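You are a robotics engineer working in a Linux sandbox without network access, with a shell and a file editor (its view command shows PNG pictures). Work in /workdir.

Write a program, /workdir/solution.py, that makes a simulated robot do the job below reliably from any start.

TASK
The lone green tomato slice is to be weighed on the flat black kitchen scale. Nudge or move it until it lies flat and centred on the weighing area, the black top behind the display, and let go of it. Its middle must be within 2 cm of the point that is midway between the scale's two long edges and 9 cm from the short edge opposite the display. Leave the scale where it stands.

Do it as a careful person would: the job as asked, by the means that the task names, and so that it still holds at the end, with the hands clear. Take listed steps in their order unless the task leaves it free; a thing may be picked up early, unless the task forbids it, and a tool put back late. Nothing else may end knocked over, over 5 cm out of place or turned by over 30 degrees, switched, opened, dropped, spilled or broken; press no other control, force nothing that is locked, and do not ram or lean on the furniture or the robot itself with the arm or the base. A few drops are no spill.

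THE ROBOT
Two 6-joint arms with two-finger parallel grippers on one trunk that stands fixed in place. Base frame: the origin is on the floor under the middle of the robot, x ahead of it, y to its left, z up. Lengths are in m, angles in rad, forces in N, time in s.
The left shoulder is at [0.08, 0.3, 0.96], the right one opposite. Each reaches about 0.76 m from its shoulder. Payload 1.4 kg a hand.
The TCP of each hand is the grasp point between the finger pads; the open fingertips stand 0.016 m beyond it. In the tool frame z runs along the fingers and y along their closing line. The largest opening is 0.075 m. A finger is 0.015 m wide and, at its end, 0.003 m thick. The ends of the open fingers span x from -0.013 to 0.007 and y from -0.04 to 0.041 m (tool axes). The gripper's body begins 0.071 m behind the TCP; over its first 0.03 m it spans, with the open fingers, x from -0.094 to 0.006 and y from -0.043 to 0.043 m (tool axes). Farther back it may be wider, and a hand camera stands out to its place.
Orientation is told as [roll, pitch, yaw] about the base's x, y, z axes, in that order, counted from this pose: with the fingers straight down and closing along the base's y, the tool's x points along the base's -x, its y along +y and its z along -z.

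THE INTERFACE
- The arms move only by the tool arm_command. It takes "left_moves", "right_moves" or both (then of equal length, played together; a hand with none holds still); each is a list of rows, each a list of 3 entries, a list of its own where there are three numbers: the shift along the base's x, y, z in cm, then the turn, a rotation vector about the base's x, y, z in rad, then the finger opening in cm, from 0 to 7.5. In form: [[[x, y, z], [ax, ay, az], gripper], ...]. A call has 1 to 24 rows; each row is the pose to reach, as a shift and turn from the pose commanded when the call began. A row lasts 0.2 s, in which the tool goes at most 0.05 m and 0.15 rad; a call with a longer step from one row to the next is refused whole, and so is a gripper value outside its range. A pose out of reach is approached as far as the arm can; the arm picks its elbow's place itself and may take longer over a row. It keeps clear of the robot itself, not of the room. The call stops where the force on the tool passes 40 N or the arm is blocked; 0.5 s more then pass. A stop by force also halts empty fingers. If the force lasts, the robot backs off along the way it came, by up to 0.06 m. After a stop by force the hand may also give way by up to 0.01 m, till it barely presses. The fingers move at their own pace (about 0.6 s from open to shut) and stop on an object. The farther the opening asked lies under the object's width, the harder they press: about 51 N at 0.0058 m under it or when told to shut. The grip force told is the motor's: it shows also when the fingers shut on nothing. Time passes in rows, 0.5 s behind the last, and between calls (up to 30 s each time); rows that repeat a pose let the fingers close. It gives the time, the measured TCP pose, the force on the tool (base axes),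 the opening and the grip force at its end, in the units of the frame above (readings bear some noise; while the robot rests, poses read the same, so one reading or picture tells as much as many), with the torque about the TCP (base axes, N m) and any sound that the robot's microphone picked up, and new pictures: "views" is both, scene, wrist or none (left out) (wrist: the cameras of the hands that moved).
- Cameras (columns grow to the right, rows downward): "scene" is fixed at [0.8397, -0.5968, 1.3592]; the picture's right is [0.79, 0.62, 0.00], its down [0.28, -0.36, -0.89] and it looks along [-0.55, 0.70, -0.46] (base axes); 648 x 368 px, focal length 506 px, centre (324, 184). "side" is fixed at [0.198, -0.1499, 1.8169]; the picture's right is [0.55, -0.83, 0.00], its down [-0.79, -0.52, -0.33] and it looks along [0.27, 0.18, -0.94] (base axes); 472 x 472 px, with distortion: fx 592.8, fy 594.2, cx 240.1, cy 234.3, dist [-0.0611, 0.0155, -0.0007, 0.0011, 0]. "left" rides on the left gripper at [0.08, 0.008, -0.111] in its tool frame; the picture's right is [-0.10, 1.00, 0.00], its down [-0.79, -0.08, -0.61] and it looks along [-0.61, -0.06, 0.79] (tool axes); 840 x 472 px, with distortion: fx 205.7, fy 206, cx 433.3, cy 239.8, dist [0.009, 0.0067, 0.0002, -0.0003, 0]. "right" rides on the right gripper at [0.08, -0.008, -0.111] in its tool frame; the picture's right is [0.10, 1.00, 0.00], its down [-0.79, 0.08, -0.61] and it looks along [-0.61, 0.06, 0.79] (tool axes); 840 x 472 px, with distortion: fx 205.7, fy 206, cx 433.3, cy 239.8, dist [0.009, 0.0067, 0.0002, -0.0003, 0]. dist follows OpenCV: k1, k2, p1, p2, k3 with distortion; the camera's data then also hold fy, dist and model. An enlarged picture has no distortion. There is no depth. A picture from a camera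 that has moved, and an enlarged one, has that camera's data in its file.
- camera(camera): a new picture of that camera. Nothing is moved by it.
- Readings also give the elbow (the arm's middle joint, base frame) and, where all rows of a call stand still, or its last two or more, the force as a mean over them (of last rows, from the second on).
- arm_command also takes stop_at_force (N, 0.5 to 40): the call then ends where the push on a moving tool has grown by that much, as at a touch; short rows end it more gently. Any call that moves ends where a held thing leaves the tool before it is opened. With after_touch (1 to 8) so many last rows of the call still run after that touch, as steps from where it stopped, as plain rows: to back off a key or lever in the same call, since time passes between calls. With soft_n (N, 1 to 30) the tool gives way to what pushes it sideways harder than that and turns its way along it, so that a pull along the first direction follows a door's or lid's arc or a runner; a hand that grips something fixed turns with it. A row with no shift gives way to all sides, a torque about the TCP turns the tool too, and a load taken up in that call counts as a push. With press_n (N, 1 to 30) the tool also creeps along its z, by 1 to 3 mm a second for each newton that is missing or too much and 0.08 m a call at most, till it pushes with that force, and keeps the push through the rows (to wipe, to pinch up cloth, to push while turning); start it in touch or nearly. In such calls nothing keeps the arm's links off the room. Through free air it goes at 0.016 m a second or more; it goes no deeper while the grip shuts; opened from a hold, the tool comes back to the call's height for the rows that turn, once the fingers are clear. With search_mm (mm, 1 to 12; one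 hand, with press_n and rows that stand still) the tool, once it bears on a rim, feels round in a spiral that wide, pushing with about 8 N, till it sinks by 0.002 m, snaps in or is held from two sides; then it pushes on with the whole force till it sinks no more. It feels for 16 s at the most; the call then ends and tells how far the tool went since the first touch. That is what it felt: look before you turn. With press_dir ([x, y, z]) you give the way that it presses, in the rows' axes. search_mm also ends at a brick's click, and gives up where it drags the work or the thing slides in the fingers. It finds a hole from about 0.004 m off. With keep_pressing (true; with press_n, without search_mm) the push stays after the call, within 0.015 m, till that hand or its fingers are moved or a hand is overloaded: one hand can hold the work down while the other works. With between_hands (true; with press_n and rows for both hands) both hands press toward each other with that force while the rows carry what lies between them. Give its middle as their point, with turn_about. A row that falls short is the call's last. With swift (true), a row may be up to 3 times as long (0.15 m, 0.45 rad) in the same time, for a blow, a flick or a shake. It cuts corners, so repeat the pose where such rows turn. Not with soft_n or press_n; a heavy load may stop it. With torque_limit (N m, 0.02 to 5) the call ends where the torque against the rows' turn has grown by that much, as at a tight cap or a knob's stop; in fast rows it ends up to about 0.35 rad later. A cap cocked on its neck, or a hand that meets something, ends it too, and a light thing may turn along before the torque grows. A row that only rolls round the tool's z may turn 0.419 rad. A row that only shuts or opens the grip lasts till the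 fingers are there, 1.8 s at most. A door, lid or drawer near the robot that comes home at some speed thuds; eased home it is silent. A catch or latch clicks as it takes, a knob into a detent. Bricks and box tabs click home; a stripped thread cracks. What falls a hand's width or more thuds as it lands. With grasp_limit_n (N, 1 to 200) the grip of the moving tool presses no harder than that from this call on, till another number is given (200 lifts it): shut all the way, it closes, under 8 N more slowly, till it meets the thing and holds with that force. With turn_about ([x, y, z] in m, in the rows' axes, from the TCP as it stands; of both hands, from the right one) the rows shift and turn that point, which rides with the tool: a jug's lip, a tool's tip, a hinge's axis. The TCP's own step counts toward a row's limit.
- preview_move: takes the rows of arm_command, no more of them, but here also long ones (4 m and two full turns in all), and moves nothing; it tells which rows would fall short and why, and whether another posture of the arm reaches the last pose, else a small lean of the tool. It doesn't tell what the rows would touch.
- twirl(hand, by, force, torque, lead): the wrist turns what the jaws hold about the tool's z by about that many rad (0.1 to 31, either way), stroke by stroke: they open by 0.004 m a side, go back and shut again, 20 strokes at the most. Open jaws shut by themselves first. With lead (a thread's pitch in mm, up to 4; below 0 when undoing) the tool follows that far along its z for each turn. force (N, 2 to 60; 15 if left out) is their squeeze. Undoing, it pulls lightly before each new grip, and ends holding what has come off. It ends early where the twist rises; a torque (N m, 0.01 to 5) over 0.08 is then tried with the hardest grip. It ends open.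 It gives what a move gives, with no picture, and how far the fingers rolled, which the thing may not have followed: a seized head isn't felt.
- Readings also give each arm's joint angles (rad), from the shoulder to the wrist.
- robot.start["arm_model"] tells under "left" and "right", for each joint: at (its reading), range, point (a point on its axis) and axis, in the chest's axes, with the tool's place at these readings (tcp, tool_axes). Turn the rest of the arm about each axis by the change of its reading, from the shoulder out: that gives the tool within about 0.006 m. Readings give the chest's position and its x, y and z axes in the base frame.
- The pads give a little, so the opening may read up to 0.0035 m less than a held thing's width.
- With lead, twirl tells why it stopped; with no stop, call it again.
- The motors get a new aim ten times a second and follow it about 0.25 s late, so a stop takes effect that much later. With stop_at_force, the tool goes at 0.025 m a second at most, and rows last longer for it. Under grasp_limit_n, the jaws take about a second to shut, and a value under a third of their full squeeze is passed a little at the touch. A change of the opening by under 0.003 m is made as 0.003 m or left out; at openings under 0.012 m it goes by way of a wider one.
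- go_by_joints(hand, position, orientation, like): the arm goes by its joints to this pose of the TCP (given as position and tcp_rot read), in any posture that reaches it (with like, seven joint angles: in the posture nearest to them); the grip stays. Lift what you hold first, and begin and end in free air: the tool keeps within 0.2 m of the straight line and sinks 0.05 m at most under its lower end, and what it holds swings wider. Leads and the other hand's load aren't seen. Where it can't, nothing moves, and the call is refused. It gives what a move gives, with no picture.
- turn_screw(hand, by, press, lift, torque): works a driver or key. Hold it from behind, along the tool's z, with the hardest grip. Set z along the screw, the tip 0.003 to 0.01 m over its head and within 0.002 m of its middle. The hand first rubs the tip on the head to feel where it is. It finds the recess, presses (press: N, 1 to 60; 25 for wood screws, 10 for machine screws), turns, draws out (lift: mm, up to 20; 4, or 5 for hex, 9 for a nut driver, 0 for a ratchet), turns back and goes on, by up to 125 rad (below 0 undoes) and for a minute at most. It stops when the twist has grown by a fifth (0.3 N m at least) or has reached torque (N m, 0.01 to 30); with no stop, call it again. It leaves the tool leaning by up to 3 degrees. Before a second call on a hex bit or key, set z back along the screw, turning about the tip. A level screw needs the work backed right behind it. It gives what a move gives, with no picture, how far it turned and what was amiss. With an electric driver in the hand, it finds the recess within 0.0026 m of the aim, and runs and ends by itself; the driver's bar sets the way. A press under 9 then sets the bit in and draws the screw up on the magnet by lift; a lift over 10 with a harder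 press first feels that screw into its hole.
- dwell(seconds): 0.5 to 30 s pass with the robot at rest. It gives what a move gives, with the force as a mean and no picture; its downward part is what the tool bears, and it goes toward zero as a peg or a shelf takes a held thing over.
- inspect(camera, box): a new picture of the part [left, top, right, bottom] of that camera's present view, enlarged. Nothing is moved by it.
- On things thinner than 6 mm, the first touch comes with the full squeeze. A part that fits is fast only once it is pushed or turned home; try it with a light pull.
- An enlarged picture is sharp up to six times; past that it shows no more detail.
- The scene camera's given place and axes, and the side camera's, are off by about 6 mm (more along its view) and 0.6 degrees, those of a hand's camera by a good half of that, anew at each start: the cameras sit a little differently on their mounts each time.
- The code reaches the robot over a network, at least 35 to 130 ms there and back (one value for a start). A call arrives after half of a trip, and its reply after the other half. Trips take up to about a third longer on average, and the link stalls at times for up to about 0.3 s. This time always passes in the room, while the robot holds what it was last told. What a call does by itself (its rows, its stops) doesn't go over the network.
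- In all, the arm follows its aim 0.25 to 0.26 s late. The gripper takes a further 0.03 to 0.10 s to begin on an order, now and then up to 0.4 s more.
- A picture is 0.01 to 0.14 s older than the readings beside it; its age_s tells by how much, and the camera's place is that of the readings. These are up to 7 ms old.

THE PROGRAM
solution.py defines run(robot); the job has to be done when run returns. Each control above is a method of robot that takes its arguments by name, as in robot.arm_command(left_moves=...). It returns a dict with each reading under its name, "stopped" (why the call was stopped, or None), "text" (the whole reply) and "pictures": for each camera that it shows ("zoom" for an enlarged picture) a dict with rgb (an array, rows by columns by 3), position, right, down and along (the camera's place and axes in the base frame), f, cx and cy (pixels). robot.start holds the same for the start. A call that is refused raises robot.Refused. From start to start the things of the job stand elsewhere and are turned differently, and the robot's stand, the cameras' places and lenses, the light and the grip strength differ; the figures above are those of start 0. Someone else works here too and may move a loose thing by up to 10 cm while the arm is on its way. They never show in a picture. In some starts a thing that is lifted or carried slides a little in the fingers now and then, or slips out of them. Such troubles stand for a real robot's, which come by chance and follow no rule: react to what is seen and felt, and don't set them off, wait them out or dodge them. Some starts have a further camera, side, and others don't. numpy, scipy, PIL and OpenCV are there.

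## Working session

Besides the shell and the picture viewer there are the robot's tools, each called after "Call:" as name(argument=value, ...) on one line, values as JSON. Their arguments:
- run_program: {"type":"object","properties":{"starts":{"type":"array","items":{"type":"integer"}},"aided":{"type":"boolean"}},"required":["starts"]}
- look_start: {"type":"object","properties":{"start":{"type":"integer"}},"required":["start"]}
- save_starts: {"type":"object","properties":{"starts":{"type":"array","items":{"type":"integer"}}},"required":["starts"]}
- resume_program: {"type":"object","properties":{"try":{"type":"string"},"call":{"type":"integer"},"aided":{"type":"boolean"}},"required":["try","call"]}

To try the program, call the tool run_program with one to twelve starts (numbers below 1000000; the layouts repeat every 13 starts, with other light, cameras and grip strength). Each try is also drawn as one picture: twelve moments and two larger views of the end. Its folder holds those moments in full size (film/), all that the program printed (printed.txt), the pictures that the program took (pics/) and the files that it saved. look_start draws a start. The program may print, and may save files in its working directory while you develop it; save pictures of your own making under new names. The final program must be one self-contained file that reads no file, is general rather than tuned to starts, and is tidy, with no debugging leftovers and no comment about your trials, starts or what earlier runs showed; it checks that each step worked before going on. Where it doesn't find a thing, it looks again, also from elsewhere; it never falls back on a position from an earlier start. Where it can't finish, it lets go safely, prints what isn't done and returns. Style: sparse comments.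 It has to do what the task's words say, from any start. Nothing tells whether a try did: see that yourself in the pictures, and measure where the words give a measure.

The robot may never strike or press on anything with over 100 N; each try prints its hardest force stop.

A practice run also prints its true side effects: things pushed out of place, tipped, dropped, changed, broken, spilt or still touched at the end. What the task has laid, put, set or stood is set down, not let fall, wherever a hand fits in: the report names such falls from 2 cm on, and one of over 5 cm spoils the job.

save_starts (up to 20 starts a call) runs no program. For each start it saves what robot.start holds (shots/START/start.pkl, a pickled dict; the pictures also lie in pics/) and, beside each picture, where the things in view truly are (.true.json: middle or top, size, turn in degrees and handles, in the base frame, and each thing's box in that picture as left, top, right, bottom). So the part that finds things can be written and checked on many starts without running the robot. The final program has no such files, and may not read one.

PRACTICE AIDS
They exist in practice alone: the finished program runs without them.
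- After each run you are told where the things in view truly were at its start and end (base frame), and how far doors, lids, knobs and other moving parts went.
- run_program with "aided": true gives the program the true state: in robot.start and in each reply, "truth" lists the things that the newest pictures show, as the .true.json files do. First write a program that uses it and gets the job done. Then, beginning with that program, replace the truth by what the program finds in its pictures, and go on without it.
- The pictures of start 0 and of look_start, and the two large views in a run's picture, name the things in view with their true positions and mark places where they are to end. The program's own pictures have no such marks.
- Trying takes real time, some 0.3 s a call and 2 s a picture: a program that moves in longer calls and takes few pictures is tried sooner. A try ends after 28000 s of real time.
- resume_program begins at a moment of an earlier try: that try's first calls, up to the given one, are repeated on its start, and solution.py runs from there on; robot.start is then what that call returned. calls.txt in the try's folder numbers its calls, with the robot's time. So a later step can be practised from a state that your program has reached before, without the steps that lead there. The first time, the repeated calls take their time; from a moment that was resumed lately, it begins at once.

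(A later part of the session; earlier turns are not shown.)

Call:
run_program(starts=[0,1,2,3,4,5,6,7,9,10,11,12], aided=true)

```text
start 0: the program ran to its end; ended at 11 s after 16 calls; force stops 0; side effects: none; picture: runs/007_start0/film.png
truly, at the start (base frame, m): green tomato slice middle [0.566, -0.001, 0.933], turned 173.0 degrees; kitchen scale pan top [0.579, -0.03, 0.928], turned -45.0 degrees; kitchen scale tare button middle [0.544, -0.143, 0.929], slid to -0.0 (shut 0.0, open 0.002); sunflower oil bottle middle [0.636, 0.255, 1.046], turned -45.0 degrees; kitchen scale middle [0.566, -0.043, 0.919], turned -45.0 degrees; lid middle [0.636, 0.255, 1.177], turned -45.0 degrees; measuring jug middle [0.779, -0.256, 0.982], turned -15.0 degrees; cupboard door middle [0.489, -0.165, 0.515], turned to 0.0 degrees (shut 0.0, open 94.0); buttermilk carton middle [0.771, 0.106, 1.026], turned -35.0 degrees
truly, at the end (base frame, m): green tomato slice middle [0.566, -0.001, 0.933], turned 173.0 degrees; kitchen scale pan top [0.579, -0.03, 0.928], turned -45.0 degrees; kitchen scale middle [0.566, -0.043, 0.919], turned -45.0 degrees; kitchen scale tare button middle [0.544, -0.143, 0.929], slid to -0.0 (shut 0.0, open 0.002); buttermilk carton middle [0.771, 0.106, 1.026], turned -35.0 degrees; sunflower oil bottle middle [0.636, 0.255, 1.046], turned -45.0 degrees; lid middle [0.771, 0.106, 1.141], turned -35.0 degrees; measuring jug middle [0.779, -0.256, 0.982], turned -15.0 degrees; lid middle [0.636, 0.255, 1.177], turned -45.0 degrees
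truly, parts that move: kitchen scale tare button slides from 0 (shut) to 2 (open) mm: -0 at the start, -0 to -0 on the way, -0 at the end; cupboard door turns from 0 (shut) to 94 (open) degrees: 0 at the start, 0 to 0 on the way, 0 at the end
t 1.0 cmd [-30.   0.   0.] [0. 0. 0.] err [-0.9  0.8 -1.1] [-0.    0.57 -0.  ] F [5.2, -0.9, 0.1] None False
t 2.4 cmd [ 0.9 -0.8 91.1] [ 0.  -0.6  0. ] err [-1.  -0.6 -4.8] [ 0.06  0.4  -0.17] F [0.7, 0.6, -4.0] None False
t 5.0 cmd [ 35.8 206.4 120.1] [  9.7 -34.3  29.9] err [ 1.3 -2.5  4.1] [ 0.47 -0.33 -0.51] F [2.5, 0.3, 1.3] None False
t 6.9 cmd [ 67.6  43.2 -34.1] [-0.5  0.3  0.5] err [1.6 0.8 4.8] [ 0.48 -0.99  0.24] F [-7.0, -4.4, -5.9] None False
t 8.8 cmd [ 84.5  50.1 -51.8] [ 3.2 -5.3 -0.2] err [-1.7 -0.7  1.5] [-0.33  0.14  0.34] F [-10.3, -6.8, -5.0] None False
t 10.1 cmd [  1.7   0.7 -36.5] [ 0.3 -0.1 -0.3] err [ 1.5  0.4 -7. ] [-0.56  0.6  -0.02] F [10.1, 6.9, 4.0] None False

start 1: the program ran to its end; ended at 9 s after 16 calls; force stops 0; side effects: none; picture: runs/007_start1/film.png
truly, at the start (base frame, m): green tomato slice middle [0.552, -0.119, 0.935], turned 2.0 degrees; kitchen scale pan top [0.573, -0.035, 0.928], turned -45.0 degrees; kitchen scale tare button middle [0.538, -0.148, 0.929], slid to -0.0 (shut 0.0, open 0.002); sunflower oil bottle middle [0.672, 0.148, 1.046], turned -45.0 degrees; kitchen scale middle [0.56, -0.048, 0.919], turned -45.0 degrees; cupboard door middle [0.524, -0.271, 0.515], turned to 0.0 degrees (shut 0.0, open 94.0); lid middle [0.672, 0.148, 1.177], turned -45.0 degrees
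truly, at the end (base frame, m): green tomato slice middle [0.552, -0.119, 0.935], turned 2.0 degrees; kitchen scale pan top [0.573, -0.035, 0.928], turned -45.0 degrees; kitchen scale tare button middle [0.538, -0.148, 0.929], slid to -0.0 (shut 0.0, open 0.002); kitchen scale middle [0.56, -0.048, 0.919], turned -45.0 degrees; measuring jug middle [0.771, -0.26, 0.982], turned -15.0 degrees; buttermilk carton middle [0.806, 0.0, 1.026], turned -35.0 degrees; sunflower oil bottle middle [0.672, 0.148, 1.046], turned -45.0 degrees; lid middle [0.806, 0.0, 1.141], turned -35.0 degrees; lid middle [0.672, 0.148, 1.177], turned -45.0 degrees
truly, parts that move: kitchen scale tare button slides from 0 (shut) to 2 (open) mm: -0 at the start, -0 to -0 on the way, -0 at the end; cupboard door turns from 0 (shut) to 94 (open) degrees: 0 at the start, 0 to 0 on the way, 0 at the end
t 1.0 cmd [-30.   0.   0.] [0. 0. 0.] err [-0.6 -0.3  0.3] [-0.01  0.57 -0.11] F [4.1, 0.5, 0.8] None False
t 2.3 cmd [ 0.6  0.3 89.7] [ 0.  -0.6  0.1] err [-2.  -0.6 -3.9] [-0.    0.46 -0.06] F [-0.1, -0.2, -2.5] None False
t 4.5 cmd [ 97.9 115.7 119.7] [  6.6 -34.4  19.1] err [-0.9  1.2  3. ] [ 0.5  -0.13 -0.54] F [-1.9, -1.0, -4.4] None False
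t 6.1 cmd [ 76.   26.4 -33. ] [-0.5  0.1  0.5] err [-0.8 -0.3  1.5] [-0.09 -0.29  0.35] F [-6.0, -2.6, -3.9] None False
t 7.8 cmd [ 94.6  34.8 -46.5] [-0.5  1.8 -0.4] err [3.1 0.4 2.1] [ 0.28 -1.43  0.33] F [-9.5, -3.8, -4.5] None False
t 8.8 cmd [ -3.1  -0.4 -37.1] [-0.3  1.4 -0.3] err [ 0.6 -1.8 -4.8] [-0.63  1.16 -0.04] F [10.3, 4.1, 3.4] None False

start 2: the program ran to its end; ended at 17 s after 16 calls; force stops 6, the hardest at 122 N; side effects: sink is still touched; picture: runs/007_start2/film.png
truly, at the start (base frame, m): green tomato slice middle [0.431, -0.434, 0.933], turned 38.0 degrees; kitchen scale pan top [0.468, -0.481, 0.928], turned -90.0 degrees; kitchen scale tare button middle [0.364, -0.535, 0.929], slid to -0.0 (shut 0.0, open 0.002); kitchen scale middle [0.45, -0.481, 0.919], turned -90.0 degrees
truly, at the end (base frame, m): green tomato slice middle [0.431, -0.434, 0.933], turned 38.0 degrees; kitchen scale pan top [0.468, -0.481, 0.928], turned -90.0 degrees; kitchen scale tare button middle [0.364, -0.535, 0.929], slid to -0.0 (shut 0.0, open 0.002); kitchen scale middle [0.45, -0.481, 0.919], turned -90.0 degrees
truly, parts that move: kitchen scale tare button slides from 0 (shut) to 2 (open) mm: -0 at the start, -0 to -0 on the way, -0 at the end
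t 1.9 cmd [-30.   0.   0.] [0. 0. 0.] err [28.8  0.  -1.7] [-0.18  0.6  -0.11] F [2.9, 1.2, -0.2] stopped in row 1 (right hand): the force on the tool passed its limit at 122 N (the readings are from after the stop); the commanded pose is now the measured one False
t 3.5 cmd [-28.8   0.   91.7] [ 0.2 -0.6  0.1] err [ 29.   -0.1 -91.8] [-0.15  0.49 -0.  ] F [-4.3, -1.9, -0.1] stopped in row 1 (right hand): the force on the tool passed its limit at 119 N (the readings are from after the stop); the commanded pose is now the measured one False
t 5.0 cmd [ 119.3 -107.4  205.5] [ -1.6 -35.2 -35.8] err [-119.4  107.3 -205.4] [ 1.58 35.16 35.83] F [-3.0, -1.8, 1.0] stopped in row 1 (right hand): the force on the tool passed its limit at 116 N (the readings are from after the stop); the commanded pose is now the measured one False
t 9.5 cmd [ 119.4 -107.3  175.4] [ -1.3 -25.  -36.3] err [-119.4  106.7 -175.5] [ 1.22 24.89 36.56] F [-21.5, -6.7, 1.7] stopped in row 1 (right hand): the force on the tool passed its limit at 121 N (the readings are from after the stop); the commanded pose is now the measured one False
t 12.9 cmd [ 198.8 -135.4  128.5] [ -1.2 -24.9 -36.6] err [-199.2  135.1 -128.5] [ 1.25 25.01 36.73] F [26.9, 5.4, -6.6] stopped in row 1 (right hand): the force on the tool passed its limit at 107 N (the readings are from after the stop); the commanded pose is now the measured one False
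t 15.6 cmd [ 199.2 -135.1   93.5] [ -1.2 -25.  -36.7] err [-198.9  134.8  -93.7] [ 1.11 25.02 36.82] F [12.9, 1.0, -2.2] stopped in row 1 (right hand): the force on the tool passed its limit at 120 N (the readings are from after the stop); the commanded pose is now the measured one False

start 3: the program ran to its end; ended at 10 s after 16 calls; force stops 0; side effects: none; picture: runs/007_start3/film.png
truly, at the start (base frame, m): green tomato slice middle [0.565, -0.105, 0.933], turned 87.0 degrees; kitchen scale pan top [0.545, -0.067, 0.928], turned -45.0 degrees; kitchen scale tare button middle [0.511, -0.18, 0.929], slid to -0.0 (shut 0.0, open 0.002); kitchen scale middle [0.532, -0.08, 0.919], turned -45.0 degrees; sunflower oil bottle middle [0.707, 0.113, 1.046], turned -45.0 degrees; measuring jug middle [0.745, -0.292, 0.982], turned -15.0 degrees; cupboard door middle [0.559, -0.306, 0.515], turned to 0.0 degrees (shut 0.0, open 94.0)
truly, at the end (base frame, m): green tomato slice middle [0.565, -0.105, 0.933], turned 87.0 degrees; kitchen scale pan top [0.545, -0.067, 0.928], turned -45.0 degrees; kitchen scale middle [0.532, -0.08, 0.919], turned -45.0 degrees; kitchen scale tare button middle [0.511, -0.18, 0.929], slid to -0.0 (shut 0.0, open 0.002); measuring jug middle [0.745, -0.292, 0.982], turned -15.0 degrees; sunflower oil bottle middle [0.707, 0.113, 1.046], turned -45.0 degrees; buttermilk carton middle [0.841, -0.035, 1.026], turned -35.0 degrees; lid middle [0.707, 0.113, 1.177], turned -45.0 degrees; lid middle [0.841, -0.035, 1.141], turned -35.0 degrees
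truly, parts that move: kitchen scale tare button slides from 0 (shut) to 2 (open) mm: -0 at the start, -0 to -0 on the way, -0 at the end; cupboard door turns from 0 (shut) to 94 (open) degrees: 0 at the start, 0 to 0 on the way, 0 at the end
t 1.0 cmd [-30.   0.   0.] [0. 0. 0.] err [ 0.9 -0.2 -0.2] [-0.06  0.34 -0.06] F [3.6, 0.2, 0.5] None False
t 2.4 cmd [-0.9  0.2 90.2] [ 0.1 -0.3  0.1] err [-2.  -0.1 -2.4] [-0.06  0.23 -0.06] F [-3.0, -0.5, -2.6] None False
t 4.8 cmd [114.2 126.2 118.2] [  6.9 -34.7  20. ] err [-0.9 -0.1  1.4] [ 0.59  0.03 -0.21] F [0.4, 0.3, 0.7] None False
t 6.4 cmd [ 75.5  28.9 -31.4] [-0.6 -0.   0.2] err [-1.4 -0.7  1.1] [-0.09 -0.17  0.22] F [-3.7, -3.2, -1.8] None False
t 8.2 cmd [ 94.7  36.7 -48.1] [ 0.4 -0.6 -0.2] err [1.5 0.1 3.6] [ 0.09 -0.6   0.16] F [-11.3, -4.1, -5.2] None False
t 9.4 cmd [ -1.5  -0.1 -38.6] [-0.1  0.6 -0.2] err [ 1.8  1.  -9.5] [-0.52  0.94  0.22] F [8.1, 3.3, 2.7] None False

start 4: the program ran to its end; ended at 10 s after 16 calls; force stops 0; side effects: none; picture: runs/007_start4/film.png
truly, at the start (base frame, m): green tomato slice middle [0.556, -0.116, 0.933], turned -73.0 degrees; kitchen scale pan top [0.5, -0.108, 0.928], turned -45.0 degrees; kitchen scale tare button middle [0.465, -0.221, 0.929], slid to -0.0 (shut 0.0, open 0.002); kitchen scale middle [0.487, -0.121, 0.919], turned -45.0 degrees; sunflower oil bottle middle [0.672, 0.148, 1.046], turned -45.0 degrees; measuring jug middle [0.699, -0.333, 0.982], turned -15.0 degrees; lid middle [0.672, 0.148, 1.177], turned -45.0 degrees; cupboard door middle [0.524, -0.271, 0.515], turned to 0.0 degrees (shut 0.0, open 94.0)
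truly, at the end (base frame, m): green tomato slice middle [0.556, -0.116, 0.933], turned -73.0 degrees; kitchen scale pan top [0.5, -0.108, 0.928], turned -45.0 degrees; kitchen scale middle [0.487, -0.121, 0.919], turned -45.0 degrees; kitchen scale tare button middle [0.465, -0.221, 0.929], slid to -0.0 (shut 0.0, open 0.002); measuring jug middle [0.699, -0.333, 0.982], turned -15.0 degrees; buttermilk carton middle [0.806, 0.0, 1.026], turned -35.0 degrees; sunflower oil bottle middle [0.672, 0.148, 1.046], turned -45.0 degrees; lid middle [0.806, 0.0, 1.141], turned -35.0 degrees; lid middle [0.672, 0.148, 1.177], turned -45.0 degrees
truly, parts that move: kitchen scale tare button slides from 0 (shut) to 2 (open) mm: -0 at the start, -0 to -0 on the way, -0 at the end; cupboard door turns from 0 (shut) to 94 (open) degrees: 0 at the start, 0 to 0 on the way, 0 at the end
t 1.0 cmd [-30.   0.   0.] [0. 0. 0.] err [ 0.2 -0.1 -1.4] [-0.    0.52 -0.11] F [6.4, -0.5, -0.1] None False
t 2.4 cmd [-0.2  0.1 91.4] [ 0.  -0.5  0.1] err [-0.8  0.5 -2. ] [-0.    0.52  0.11] F [-0.1, -1.7, -3.7] None False
t 4.8 cmd [101.  116.3 117.3] [  5.8 -34.7  19.2] err [-3.5 -1.8 -1. ] [ 0.28 -0.09 -0.31] F [-1.4, -2.2, -2.2] None False
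t 6.6 cmd [ 78.5  29.6 -29. ] [-0.3  0.1  0.3] err [-0.7  0.2  3.5] [ 0.5  -0.68  0.1 ] F [-5.5, -2.2, -3.8] None False
t 8.7 cmd [ 94.4  34.6 -50.5] [-0.8  1.6 -0.1] err [ 4.8 -0.4  3.8] [ 0.2  -0.81  0.21] F [-10.9, -4.3, -4.3] None False
t 9.9 cmd [ -4.8   0.4 -38.8] [-0.2  0.8 -0.2] err [ -0.8  -0.1 -11.3] [-0.79  1.57  0.26] F [-2.4, -1.6, -1.6] None False

start 5: the program ran to its end; ended at 10 s after 16 calls; force stops 0; side effects: slice is still touched; picture: runs/007_start5/film.png
truly, at the start (base frame, m): green tomato slice middle [0.58, 0.021, 0.933], turned 1.0 degrees; kitchen scale pan top [0.535, 0.014, 0.928], turned -45.0 degrees; kitchen scale tare button middle [0.5, -0.098, 0.929], slid to -0.0 (shut 0.0, open 0.002); kitchen scale middle [0.522, 0.001, 0.919], turned -45.0 degrees; measuring jug middle [0.735, -0.211, 0.982], turned -15.0 degrees; sunflower oil bottle middle [0.707, 0.184, 1.046], turned -45.0 degrees; cupboard door middle [0.559, -0.236, 0.515], turned to 0.0 degrees (shut 0.0, open 94.0); lid middle [0.707, 0.184, 1.177], turned -45.0 degrees
truly, at the end (base frame, m): green tomato slice middle [0.581, 0.022, 0.933], turned 0.0 degrees; kitchen scale pan top [0.535, 0.014, 0.928], turned -45.0 degrees; kitchen scale middle [0.522, 0.001, 0.919], turned -45.0 degrees; kitchen scale tare button middle [0.5, -0.098, 0.929], slid to -0.0 (shut 0.0, open 0.002); sunflower oil bottle middle [0.707, 0.184, 1.046], turned -45.0 degrees; measuring jug middle [0.735, -0.211, 0.982], turned -15.0 degrees; buttermilk carton middle [0.841, 0.035, 1.026], turned -35.0 degrees; lid middle [0.707, 0.184, 1.177], turned -45.0 degrees
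truly, parts that move: kitchen scale tare button slides from 0 (shut) to 2 (open) mm: -0 at the start, -0 to -0 on the way, -0 at the end; cupboard door turns from 0 (shut) to 94 (open) degrees: 0 at the start, 0 to 0 on the way, 0 at the end
t 1.0 cmd [-30.   0.   0.] [0. 0. 0.] err [ 0.4 -0.3 -2.5] [-0.01  0.69 -0.  ] F [7.3, 1.1, -1.3] None False
t 2.4 cmd [-0.4  0.3 92.5] [ 0.  -0.7  0. ] err [-2.3  1.1 -2.2] [-0.    0.17  0.17] F [-2.4, -0.6, -3.2] None False
t 5.2 cmd [ 51.7 217.  117.4] [  9.3 -33.8  29.9] err [-0.6 -4.1  4.9] [ 0.72 -0.11 -0.47] F [0.1, 0.1, -0.3] None False
t 6.9 cmd [ 68.7  46.1 -34.9] [-0.7  0.1  0.5] err [4.4 2.1 4.1] [ 0.65 -1.22  0.04] F [-8.2, -5.9, -6.7] None False
t 8.7 cmd [ 80.7  50.4 -51.1] [ 5.  -7.8 -0. ] err [-1.6 -1.  -1.2] [-0.75  0.21 -0.02] F [-10.5, -8.4, -5.4] None False
t 9.9 cmd [  1.6   1.  -33.8] [ 0.7 -0.2  0. ] err [ 1.9  2.  -6.1] [-0.43  0.54 -0.08] F [10.7, 5.4, 2.7] None False

start 6: the program ran to its end; ended at 10 s after 16 calls; force stops 0; side effects: none; picture: runs/007_start6/film.png
truly, at the start (base frame, m): green tomato slice middle [0.5, 0.035, 0.933], turned 169.0 degrees; kitchen scale pan top [0.51, -0.028, 0.928], turned -45.0 degrees; kitchen scale tare button middle [0.475, -0.14, 0.929], slid to -0.0 (shut 0.0, open 0.002); kitchen scale middle [0.497, -0.04, 0.919], turned -45.0 degrees; measuring jug middle [0.709, -0.252, 0.982], turned -15.0 degrees; sunflower oil bottle middle [0.707, 0.255, 1.046], turned -45.0 degrees; cupboard door middle [0.559, -0.165, 0.515], turned to 0.0 degrees (shut 0.0, open 94.0); lid middle [0.707, 0.255, 1.177], turned -45.0 degrees
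truly, at the end (base frame, m): green tomato slice middle [0.5, 0.035, 0.933], turned 169.0 degrees; kitchen scale pan top [0.51, -0.028, 0.928], turned -45.0 degrees; kitchen scale middle [0.497, -0.04, 0.919], turned -45.0 degrees; kitchen scale tare button middle [0.475, -0.14, 0.929], slid to -0.0 (shut 0.0, open 0.002); sunflower oil bottle middle [0.707, 0.255, 1.046], turned -45.0 degrees; measuring jug middle [0.709, -0.252, 0.982], turned -15.0 degrees; buttermilk carton middle [0.841, 0.106, 1.026], turned -35.0 degrees; lid middle [0.707, 0.255, 1.177], turned -45.0 degrees; lid middle [0.841, 0.106, 1.141], turned -35.0 degrees
truly, parts that move: kitchen scale tare button slides from 0 (shut) to 2 (open) mm: -0 at the start, -0 to -0 on the way, -0 at the end; cupboard door turns from 0 (shut) to 94 (open) degrees: 0 at the start, 0 to 0 on the way, 0 at the end
t 1.0 cmd [-30.   0.   0.] [0. 0. 0.] err [ 0.5 -0.6 -2.8] [-0.   0.4  0. ] F [5.3, 0.9, 0.1] None False
t 2.3 cmd [-0.5  0.6 92.8] [ 0.  -0.4 -0. ] err [-1.8 -0.2 -4.4] [-0.01  0.57  0.06] F [-0.5, 0.1, -2.6] None False
t 5.1 cmd [-16.2 219.7 120.3] [ 12.1 -34.2  35.6] err [-0.1 -0.8  0.4] [ 0.24  0.46 -0.46] F [1.5, -0.3, 0.7] None False
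t 6.6 cmd [ 63.8  49.3 -30.4] [-0.2 -0.5  0.5] err [-2.7 -1.2  6.1] [ 0.31 -0.64  0.09] F [-4.9, -3.0, -2.1] None False
t 8.3 cmd [ 82.2  61.7 -53.1] [ 1.2 -1.3 -0.1] err [2.4 2.7 4. ] [ 0.38 -0.71  0.31] F [-10.2, -7.6, -5.3] None False
t 9.4 cmd [ -2.4  -2.7 -39. ] [-0.4  0.7 -0.3] err [  0.1   0.9 -13.8] [-1.06  1.08  0.16] F [-2.6, -1.1, -1.2] None False

start 7: the program ran to its end; ended at 9 s after 16 calls; force stops 0; side effects: none; picture: runs/007_start7/film.png
truly, at the start (base frame, m): green tomato slice middle [0.609, -0.073, 0.933], turned -65.0 degrees; kitchen scale pan top [0.643, -0.095, 0.928], turned -45.0 degrees; kitchen scale tare button middle [0.609, -0.207, 0.929], slid to -0.0 (shut 0.0, open 0.002); sunflower oil bottle middle [0.636, 0.255, 1.046], turned -45.0 degrees; kitchen scale middle [0.631, -0.107, 0.919], turned -45.0 degrees; lid middle [0.636, 0.255, 1.177], turned -45.0 degrees; cupboard door middle [0.489, -0.165, 0.515], turned to 0.0 degrees (shut 0.0, open 94.0); buttermilk carton middle [0.771, 0.106, 1.026], turned -35.0 degrees
truly, at the end (base frame, m): green tomato slice middle [0.609, -0.073, 0.933], turned -65.0 degrees; kitchen scale pan top [0.643, -0.095, 0.928], turned -45.0 degrees; kitchen scale middle [0.631, -0.107, 0.919], turned -45.0 degrees; kitchen scale tare button middle [0.609, -0.207, 0.929], slid to -0.0 (shut 0.0, open 0.002); buttermilk carton middle [0.771, 0.106, 1.026], turned -35.0 degrees; sunflower oil bottle middle [0.636, 0.255, 1.046], turned -45.0 degrees; lid middle [0.771, 0.106, 1.141], turned -35.0 degrees; measuring jug middle [0.843, -0.319, 0.982], turned -15.0 degrees; lid middle [0.636, 0.255, 1.177], turned -45.0 degrees
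truly, parts that move: kitchen scale tare button slides from 0 (shut) to 2 (open) mm: -0 at the start, -0 to -0 on the way, -0 at the end; cupboard door turns from 0 (shut) to 94 (open) degrees: 0 at the start, 0 to 0 on the way, 0 at the end
t 1.0 cmd [-30.   0.   0.] [0. 0. 0.] err [ 0.8  0.1 -1.3] [-0.   0.4 -0. ] F [5.6, -0.5, 0.8] None False
t 2.3 cmd [-0.8 -0.1 91.3] [ 0.  -0.4  0. ] err [-2.3 -0.1 -4.1] [-0.01  0.52  0.  ] F [-1.9, 1.4, -3.5] None False
t 4.7 cmd [ 71.6 154.  119.9] [  7.6 -35.7  21.2] err [-0.2 -0.9  0.5] [ 0.29  0.42 -0.11] F [-0.6, -1.0, -3.3] None False
t 6.2 cmd [ 74.1  31.5 -30.5] [-0.3 -0.4  0.1] err [-1.1 -0.1  7. ] [ 0.48 -1.17 -0.18] F [3.4, 1.3, 2.8] None False
t 8.1 cmd [ 93.6  38.3 -54. ] [ 2.6 -6.4  0.2] err [-0.3  0.1  4.7] [-0.26 -0.45  0.12] F [5.4, 2.5, 3.9] None False
t 9.2 cmd [  0.3  -0.1 -39.7] [ 0.3  0.5 -0.1] err [ 2.3  0.9 -6.7] [-0.48  0.39  0.07] F [2.8, 1.2, 0.8] None False

start 9: the program ran to its end; ended at 10 s after 16 calls; force stops 0; side effects: none; picture: runs/007_start9/film.png
truly, at the start (base frame, m): green tomato slice middle [0.646, -0.061, 0.933], turned -159.0 degrees; kitchen scale pan top [0.623, -0.074, 0.928], turned -45.0 degrees; kitchen scale tare button middle [0.588, -0.187, 0.929], slid to -0.0 (shut 0.0, open 0.002); sunflower oil bottle middle [0.636, 0.255, 1.046], turned -45.0 degrees; kitchen scale middle [0.61, -0.087, 0.919], turned -45.0 degrees; lid middle [0.636, 0.255, 1.177], turned -45.0 degrees; cupboard door middle [0.489, -0.165, 0.515], turned to 0.0 degrees (shut 0.0, open 94.0); measuring jug middle [0.822, -0.299, 0.982], turned -15.0 degrees; buttermilk carton middle [0.771, 0.106, 1.026], turned -35.0 degrees
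truly, at the end (base frame, m): green tomato slice middle [0.646, -0.061, 0.933], turned -159.0 degrees; kitchen scale pan top [0.623, -0.074, 0.928], turned -45.0 degrees; kitchen scale middle [0.61, -0.087, 0.919], turned -45.0 degrees; kitchen scale tare button middle [0.588, -0.187, 0.929], slid to -0.0 (shut 0.0, open 0.002); buttermilk carton middle [0.771, 0.106, 1.026], turned -35.0 degrees; lid middle [0.771, 0.106, 1.141], turned -35.0 degrees; sunflower oil bottle middle [0.636, 0.255, 1.046], turned -45.0 degrees; measuring jug middle [0.822, -0.299, 0.982], turned -15.0 degrees; lid middle [0.636, 0.255, 1.177], turned -45.0 degrees
truly, parts that move: kitchen scale tare button slides from 0 (shut) to 2 (open) mm: -0 at the start, -0 to -0 on the way, -0 at the end; cupboard door turns from 0 (shut) to 94 (open) degrees: 0 at the start, 0 to 0 on the way, 0 at the end
t 1.0 cmd [-30.   0.   0.] [0. 0. 0.] err [-0.5 -0.3 -1.2] [-0.    0.52  0.06] F [7.1, -0.1, -0.5] None False
t 2.3 cmd [ 0.5  0.3 91.2] [ 0.  -0.5 -0.1] err [-1.5 -0.1 -5.4] [-0.01  0.74  0.06] F [-1.3, 0.0, -2.5] None False
t 5.1 cmd [103.5 167.3 120.9] [  7.4 -34.9  21.1] err [-1.9 -0.6  6.5] [ 0.97 -0.67 -0.41] F [-7.8, -3.8, -6.7] None False
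t 6.7 cmd [ 75.9  30.9 -36.5] [-1.   0.7  0.4] err [3.7 1.2 8.2] [ 0.8  -1.72  0.05] F [-7.6, -3.7, -3.6] None False
t 8.3 cmd [ 88.9  36.5 -55.2] [  4.5 -11.2  -0.1] err [-0.1 -1.  -4.6] [-0.95  0.91  0.02] F [-7.1, -2.5, -1.9] None False
t 9.4 cmd [  0.1   1.  -30.4] [ 1.  -0.9 -0. ] err [ -1.2  -1.2 -12.8] [-1.17  1.62 -0.01] F [15.0, 6.4, 3.3] None False

start 10: the program ran to its end; ended at 10 s after 16 calls; force stops 0; side effects: slice is still touched; picture: runs/007_start10/film.png
truly, at the start (base frame, m): green tomato slice middle [0.531, 0.069, 0.933], turned -146.0 degrees; kitchen scale pan top [0.52, 0.029, 0.928], turned -45.0 degrees; kitchen scale tare button middle [0.485, -0.083, 0.929], slid to -0.0 (shut 0.0, open 0.002); kitchen scale middle [0.507, 0.016, 0.919], turned -45.0 degrees; sunflower oil bottle middle [0.672, 0.219, 1.046], turned -45.0 degrees; measuring jug middle [0.719, -0.195, 0.982], turned -15.0 degrees; cupboard door middle [0.524, -0.2, 0.515], turned to 0.0 degrees (shut 0.0, open 94.0); lid middle [0.672, 0.219, 1.177], turned -45.0 degrees
truly, at the end (base frame, m): green tomato slice middle [0.531, 0.069, 0.933], turned -146.0 degrees; kitchen scale pan top [0.52, 0.029, 0.928], turned -45.0 degrees; kitchen scale middle [0.507, 0.016, 0.919], turned -45.0 degrees; kitchen scale tare button middle [0.485, -0.083, 0.929], slid to -0.0 (shut 0.0, open 0.002); sunflower oil bottle middle [0.672, 0.219, 1.046], turned -45.0 degrees; buttermilk carton middle [0.806, 0.071, 1.026], turned -35.0 degrees; measuring jug middle [0.719, -0.195, 0.982], turned -15.0 degrees; lid middle [0.672, 0.219, 1.177], turned -45.0 degrees; lid middle [0.806, 0.071, 1.141], turned -35.0 degrees
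truly, parts that move: kitchen scale tare button slides from 0 (shut) to 2 (open) mm: -0 at the start, -0 to -0 on the way, -0 at the end; cupboard door turns from 0 (shut) to 94 (open) degrees: 0 at the start, 0 to 0 on the way, 0 at the end
t 1.0 cmd [-30.   0.   0.] [0. 0. 0.] err [ 0.2  0.5 -1.9] [0.11 0.57 0.11] F [6.1, 0.3, 0.3] None False
t 2.4 cmd [-0.2 -0.5 91.9] [-0.1 -0.6 -0.1] err [-1.1  0.  -4. ] [0.05 0.4  0.06] F [-0.1, 0.3, -2.4] None False
t 5.4 cmd [ 13.6 249.5 119.7] [ 11.4 -33.7  36.3] err [-1.2 -3.   5.8] [ 0.97 -0.42 -0.53] F [-1.0, -1.4, -1.6] None False
t 7.0 cmd [ 64.2  52.4 -35.8] [-1.   0.4  0.5] err [1.8 1.4 3. ] [ 0.35 -0.75  0.18] F [-8.8, -6.4, -7.0] None False
t 8.8 cmd [ 76.9  60.2 -50. ] [ 5.1 -6.1 -0.2] err [ 0.6 -1.2 -1. ] [-0.71  0.16 -0.01] F [2.9, 0.9, 1.5] None False
t 10.0 cmd [ -0.6   1.2 -34. ] [ 0.7 -0.2  0. ] err [ 2.4  1.2 -2.6] [-0.26  0.   -0.06] F [11.6, 8.6, 4.4] None False

start 11: the program ran to its end; ended at 9 s after 16 calls; force stops 0; side effects: none; picture: runs/007_start11/film.png
truly, at the start (base frame, m): green tomato slice middle [0.472, -0.129, 0.933], turned -97.0 degrees; kitchen scale pan top [0.511, -0.097, 0.928], turned -45.0 degrees; kitchen scale tare button middle [0.477, -0.209, 0.929], slid to -0.0 (shut 0.0, open 0.002); kitchen scale middle [0.499, -0.11, 0.919], turned -45.0 degrees; measuring jug middle [0.71, -0.322, 0.982], turned -15.0 degrees; sunflower oil bottle middle [0.707, 0.184, 1.046], turned -45.0 degrees; cupboard door middle [0.559, -0.236, 0.515], turned to 0.0 degrees (shut 0.0, open 94.0); lid middle [0.707, 0.184, 1.177], turned -45.0 degrees
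truly, at the end (base frame, m): green tomato slice middle [0.472, -0.129, 0.933], turned -97.0 degrees; kitchen scale pan top [0.511, -0.097, 0.928], turned -45.0 degrees; kitchen scale middle [0.499, -0.11, 0.919], turned -45.0 degrees; kitchen scale tare button middle [0.477, -0.209, 0.929], slid to -0.0 (shut 0.0, open 0.002); measuring jug middle [0.71, -0.322, 0.982], turned -15.0 degrees; sunflower oil bottle middle [0.707, 0.184, 1.046], turned -45.0 degrees; buttermilk carton middle [0.841, 0.035, 1.026], turned -35.0 degrees; lid middle [0.707, 0.184, 1.177], turned -45.0 degrees; lid middle [0.841, 0.035, 1.141], turned -35.0 degrees
truly, parts that move: kitchen scale tare button slides from 0 (shut) to 2 (open) mm: -0 at the start, -0 to -0 on the way, -0 at the end; cupboard door turns from 0 (shut) to 94 (open) degrees: 0 at the start, 0 to 0 on the way, 0 at the end
t 1.0 cmd [-30.   0.   0.] [0. 0. 0.] err [-0.1 -0.6 -3.6] [-0.    0.52 -0.  ] F [6.4, 1.2, 0.5] None False
t 2.3 cmd [ 0.1  0.6 93.6] [ 0.  -0.5  0. ] err [-0.7  0.6 -2.3] [-0.01  0.57  0.11] F [-1.3, -0.1, -2.8] None False
t 4.7 cmd [-29.9 114.4 116.3] [  7.6 -34.7  21.4] err [-0.1 -0.7  6.2] [ 0.46 -0.5   0.03] F [4.5, -0.5, 4.4] None False
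t 6.0 cmd [ 33.4  14.5 -36.2] [-4.3  9.7 -0. ] err [ 0.4 -1.2  0.1] [ 0.25 -0.87 -0.07] F [-2.2, -1.4, -1.0] None False
t 7.6 cmd [ 92.   39.6 -47.1] [ 0.6 -1.3  0.1] err [-2.5 -0.4  0.1] [-0.48  0.89 -0.08] F [-6.7, -2.4, -3.3] None False
t 8.7 cmd [  2.5   0.4 -35.1] [ 0.5 -0.9  0.1] err [ 2.9  1.8 -4.3] [ 0.03 -0.08 -0.02] F [7.3, 2.0, 1.4] None False

start 12: the program ran to its end; ended at 11 s after 16 calls; force stops 0; side effects: none; picture: runs/007_start12/film.png
truly, at the start (base frame, m): green tomato slice middle [0.492, 0.005, 0.933], turned 156.0 degrees; kitchen scale pan top [0.554, -0.005, 0.928], turned -45.0 degrees; kitchen scale tare button middle [0.519, -0.117, 0.929], slid to -0.0 (shut 0.0, open 0.002); sunflower oil bottle middle [0.636, 0.255, 1.046], turned -45.0 degrees; kitchen scale middle [0.541, -0.018, 0.919], turned -45.0 degrees; measuring jug middle [0.753, -0.229, 0.982], turned -15.0 degrees; lid middle [0.636, 0.255, 1.177], turned -45.0 degrees; cupboard door middle [0.489, -0.165, 0.515], turned to 0.0 degrees (shut 0.0, open 94.0); buttermilk carton middle [0.771, 0.106, 1.026], turned -35.0 degrees
truly, at the end (base frame, m): green tomato slice middle [0.492, 0.005, 0.933], turned 156.0 degrees; kitchen scale pan top [0.554, -0.005, 0.928], turned -45.0 degrees; kitchen scale middle [0.541, -0.018, 0.919], turned -45.0 degrees; kitchen scale tare button middle [0.519, -0.117, 0.929], slid to -0.0 (shut 0.0, open 0.002); sunflower oil bottle middle [0.636, 0.255, 1.046], turned -45.0 degrees; buttermilk carton middle [0.771, 0.106, 1.026], turned -35.0 degrees; measuring jug middle [0.753, -0.229, 0.982], turned -15.0 degrees; lid middle [0.771, 0.106, 1.141], turned -35.0 degrees; lid middle [0.636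, 0.255, 1.177], turned -45.0 degrees
truly, parts that move: kitchen scale tare button slides from 0 (shut) to 2 (open) mm: -0 at the start, -0 to -0 on the way, -0 at the end; cupboard door turns from 0 (shut) to 94 (open) degrees: 0 at the start, 0 to 0 on the way, 0 at the end
t 1.1 cmd [-30.   0.   0.] [0. 0. 0.] err [-0.6  0.2 -1.5] [0.   0.63 0.06] F [7.9, -0.5, -0.4] None False
t 2.6 cmd [ 0.6 -0.2 91.5] [-0.  -0.6 -0.1] err [-0.3 -1.  -3.5] [ 0.    0.52 -0.06] F [-1.7, 0.1, -1.9] None False
t 5.2 cmd [-30.8 199.7 118.9] [ 11.3 -34.   34.4] err [ 2.2 -0.5 -2. ] [ 0.08  0.46 -0.16] F [2.8, 3.1, 3.4] None False
t 7.2 cmd [ 63.1  46.7 -28. ] [-0.1 -0.5  0.2] err [-3.9 -1.5  7. ] [ 0.63 -0.89  0.3 ] F [-4.9, -4.2, -4.0] None False
t 9.3 cmd [ 85.6  59.1 -54. ] [-1.2  1.7 -0.3] err [2.2 2.3 4.5] [ 0.63 -0.89  0.07] F [-8.7, -6.7, -6.4] None False
t 10.7 cmd [ -2.2  -2.3 -39.5] [-0.6  0.9 -0.1] err [  1.4  -0.6 -11. ] [-1.04  1.3  -0.16] F [7.7, 6.2, 3.4] None False
```

View /workdir/runs/007_start2/film.png

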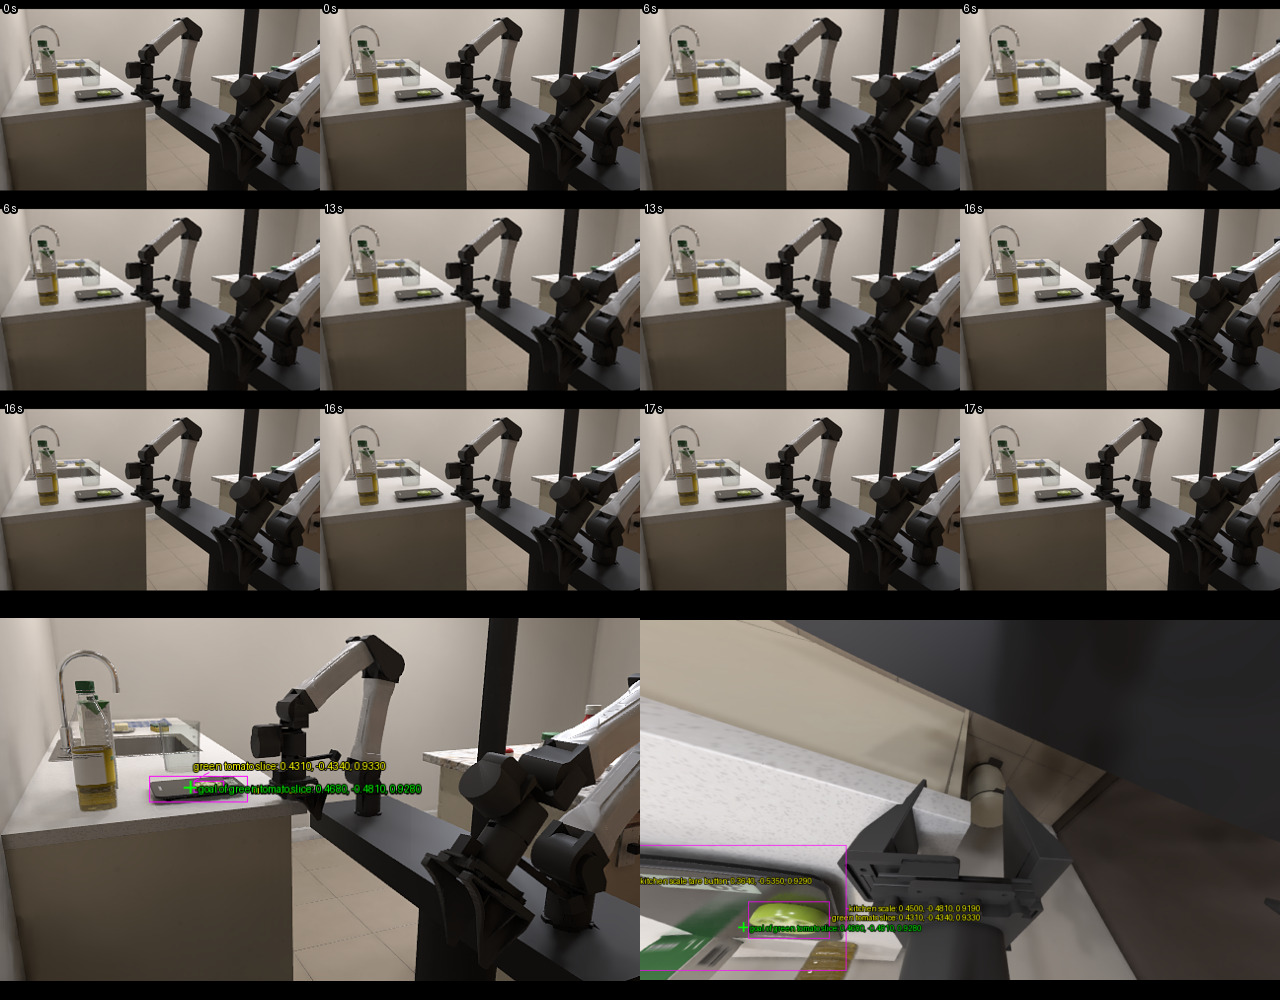

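```bash
cd /workdir; python3 - <<'E'
import pickle,numpy as np
log=pickle.load(open('runs/007_start2/log.pkl','rb'))
for tag,r in log[:3]:
    print(tag,r['text'],'\n')
for i in range(2,100,13):
    s=pickle.load(open(f'shots/{i}/start.pkl','rb'))
    print(i,[s['right_'+k] for k in('position','tcp_rot','wrist_force','moment','opening','gripper_force')])
import cv2
ims=[]
for i in (2,15,28,41,54,67,80,93):
    s=pickle.load(open(f'shots/{i}/start.pkl','rb'))
    for c in ('scene','side'):
        p=s['pictures'][c];d=np.array([0.25,-0.3,0.92])-p['position']
        u=p['cx']+p['f']*d@p['right']/(d@p['along']);v=p['cy']+p['f']*d@p['down']/(d@p['along'])
        w=p['f']*0.26/(d@p['along'])
        im=cv2.getRectSubPix(p['rgb'],(int(w),int(w)),(float(u),float(v)))
        im=cv2.resize(im,(460,460),interpolation=cv2.INTER_CUBIC)
        ims.append((255*(im[:,:,::-1]/255.)**0.7).astype(np.uint8))
cv2.imwrite('tmp/m1.png',np.vstack([np.hstack(ims[k:k+4]) for k in range(0,16,4)]))
E
```

```text
start t: 0.0
left_position: [0.2493, 0.3126, 0.8833]
left_tcp_rot: [0.244, -0.689, -0.373]
left_wrist_force: [-0.2, 0.6, 0.2]
left_moment: [0.01, -0.01, -0.01]
left_opening: 0.075
left_gripper_force: 0.0
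left_joint angles: [0.0, -0.911, 0.0, 2.843, 0.483, 1.573, -0.284]
left_elbow: [-0.1282, 0.3, 1.122]
right_position: [0.2239, -0.2944, 0.8863]
right_tcp_rot: [0.012, -0.016, 0.295]
right_wrist_force: [13.8, 2.3, -6.3]
right_moment: [0.4, -0.08, -0.16]
right_opening: 0.0747
right_gripper_force: 0.2
right_joint angles: [0.079, -0.194, 0.0, 2.377, 0.944, 1.555, -0.218]
right_elbow: [0.0281, -0.3022, 1.2191]
chest position: [-0.0003, -0.0001, 0.96]
chest axes: [[1.0, -0.0011, 0.0], [0.0011, 1.0, 0.0001], [0.0, -0.0001, 1.0]] 

move t: 1.9
left_position: [0.2499, 0.314, 0.8833]
left_tcp_rot: [0.25, -0.689, -0.368]
left_wrist_force: [-0.6, -1.0, 0.1]
left_moment: [0.03, -0.03, 0.03]
left_opening: 0.075
left_gripper_force: 0.1
left_joint angles: [-0.003, -0.908, 0.0, 2.845, 0.48, 1.576, -0.284]
left_elbow: [-0.128, 0.299, 1.1217]
right_position: [0.2227, -0.2944, 0.8846]
right_tcp_rot: [0.012, -0.005, 0.293]
right_wrist_force: [2.9, 1.2, -0.2]
right_moment: [-0.01, 1.38, 0.26]
right_opening: 0.0747
right_gripper_force: 0.1
right_joint angles: [0.079, -0.187, 0.0, 2.382, 0.942, 1.559, -0.216]
right_elbow: [0.031, -0.302, 1.2189]
right joints allow a turn about the tool's z of: [2.443, -1.92]
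chest position: [0.0001, -0.0002, 0.96]
chest axes: [[1.0, 0.0, -0.0001], [0.0, 1.0, 0.0001], [0.0001, -0.0001, 1.0]]
stops so far: 1, the hardest at 122 N
stopped in row 1 (right hand): the force on the tool passed its limit at 122 N (the readings are from after the stop); the commanded pose is now the measured one 

move t: 3.5
left_position: [0.2504, 0.3148, 0.883]
left_tcp_rot: [0.25, -0.689, -0.365]
left_wrist_force: [0.6, -0.9, 0.6]
left_moment: [0.04, -0.07, 0.05]
left_opening: 0.075
left_gripper_force: 0.2
left_joint angles: [-0.009, -0.904, 0.0, 2.845, 0.475, 1.578, -0.284]
left_elbow: [-0.1278, 0.2981, 1.1228]
right_position: [0.2229, -0.2945, 0.8845]
right_tcp_rot: [0.012, -0.007, 0.295]
right_wrist_force: [-4.3, -1.9, -0.1]
right_moment: [-0.93, 6.06, 0.27]
right_opening: 0.0747
right_gripper_force: 0.1
right_joint angles: [0.077, -0.187, 0.002, 2.382, 0.942, 1.559, -0.218]
right_elbow: [0.031, -0.302, 1.2189]
right joints allow a turn about the tool's z of: [2.443, -1.92]
chest position: [0.0001, -0.0002, 0.96]
chest axes: [[1.0, 0.0, -0.0001], [0.0, 1.0, 0.0001], [0.0001, -0.0001, 1.0]]
stops so far: 2, the hardest at 122 N
stopped in row 1 (right hand): the force on the tool passed its limit at 119 N (the readings are from after the stop); the commanded pose is now the measured one 

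2 [[0.2239, -0.2944, 0.8863], [0.012, -0.016, 0.295], [13.8, 2.3, -6.3], [0.4, -0.08, -0.16], 0.0747, 0.2]
15 [[0.2235, -0.294, 0.8862], [0.009, -0.014, 0.297], [0.1, -5.6, 0.8], [1.81, -1.2, -0.05], 0.0751, 0.7]
28 [[0.2233, -0.2939, 0.8864], [0.011, -0.014, 0.299], [-12.6, -6.8, 2.9], [2.02, -1.27, -0.02], 0.075, 0.0]
41 [[0.2237, -0.2944, 0.8862], [0.014, -0.012, 0.295], [-2.2, -0.8, -1.6], [0.3, -1.53, 0.04], 0.0749, 0.2]
54 [[0.2233, -0.2942, 0.8863], [0.014, -0.011, 0.293], [5.1, 1.8, -2.6], [-0.01, 0.24, -0.07], 0.075, 0.1]
67 [[0.2233, -0.2941, 0.8862], [0.014, -0.012, 0.293], [-1.7, -0.1, 1.2], [0.18, -1.17, 0.01], 0.0749, 0.0]
80 [[0.2239, -0.2943, 0.8862], [0.014, -0.016, 0.295], [-0.5, 4.6, -1.5], [-0.55, -1.33, 0.16], 0.0745, 0.1]
93 [[0.2232, -0.2943, 0.8861], [0.014, -0.012, 0.295], [7.7, 1.9, 0.0], [-0.07, 0.08, -0.11], 0.075, 0.1]
```

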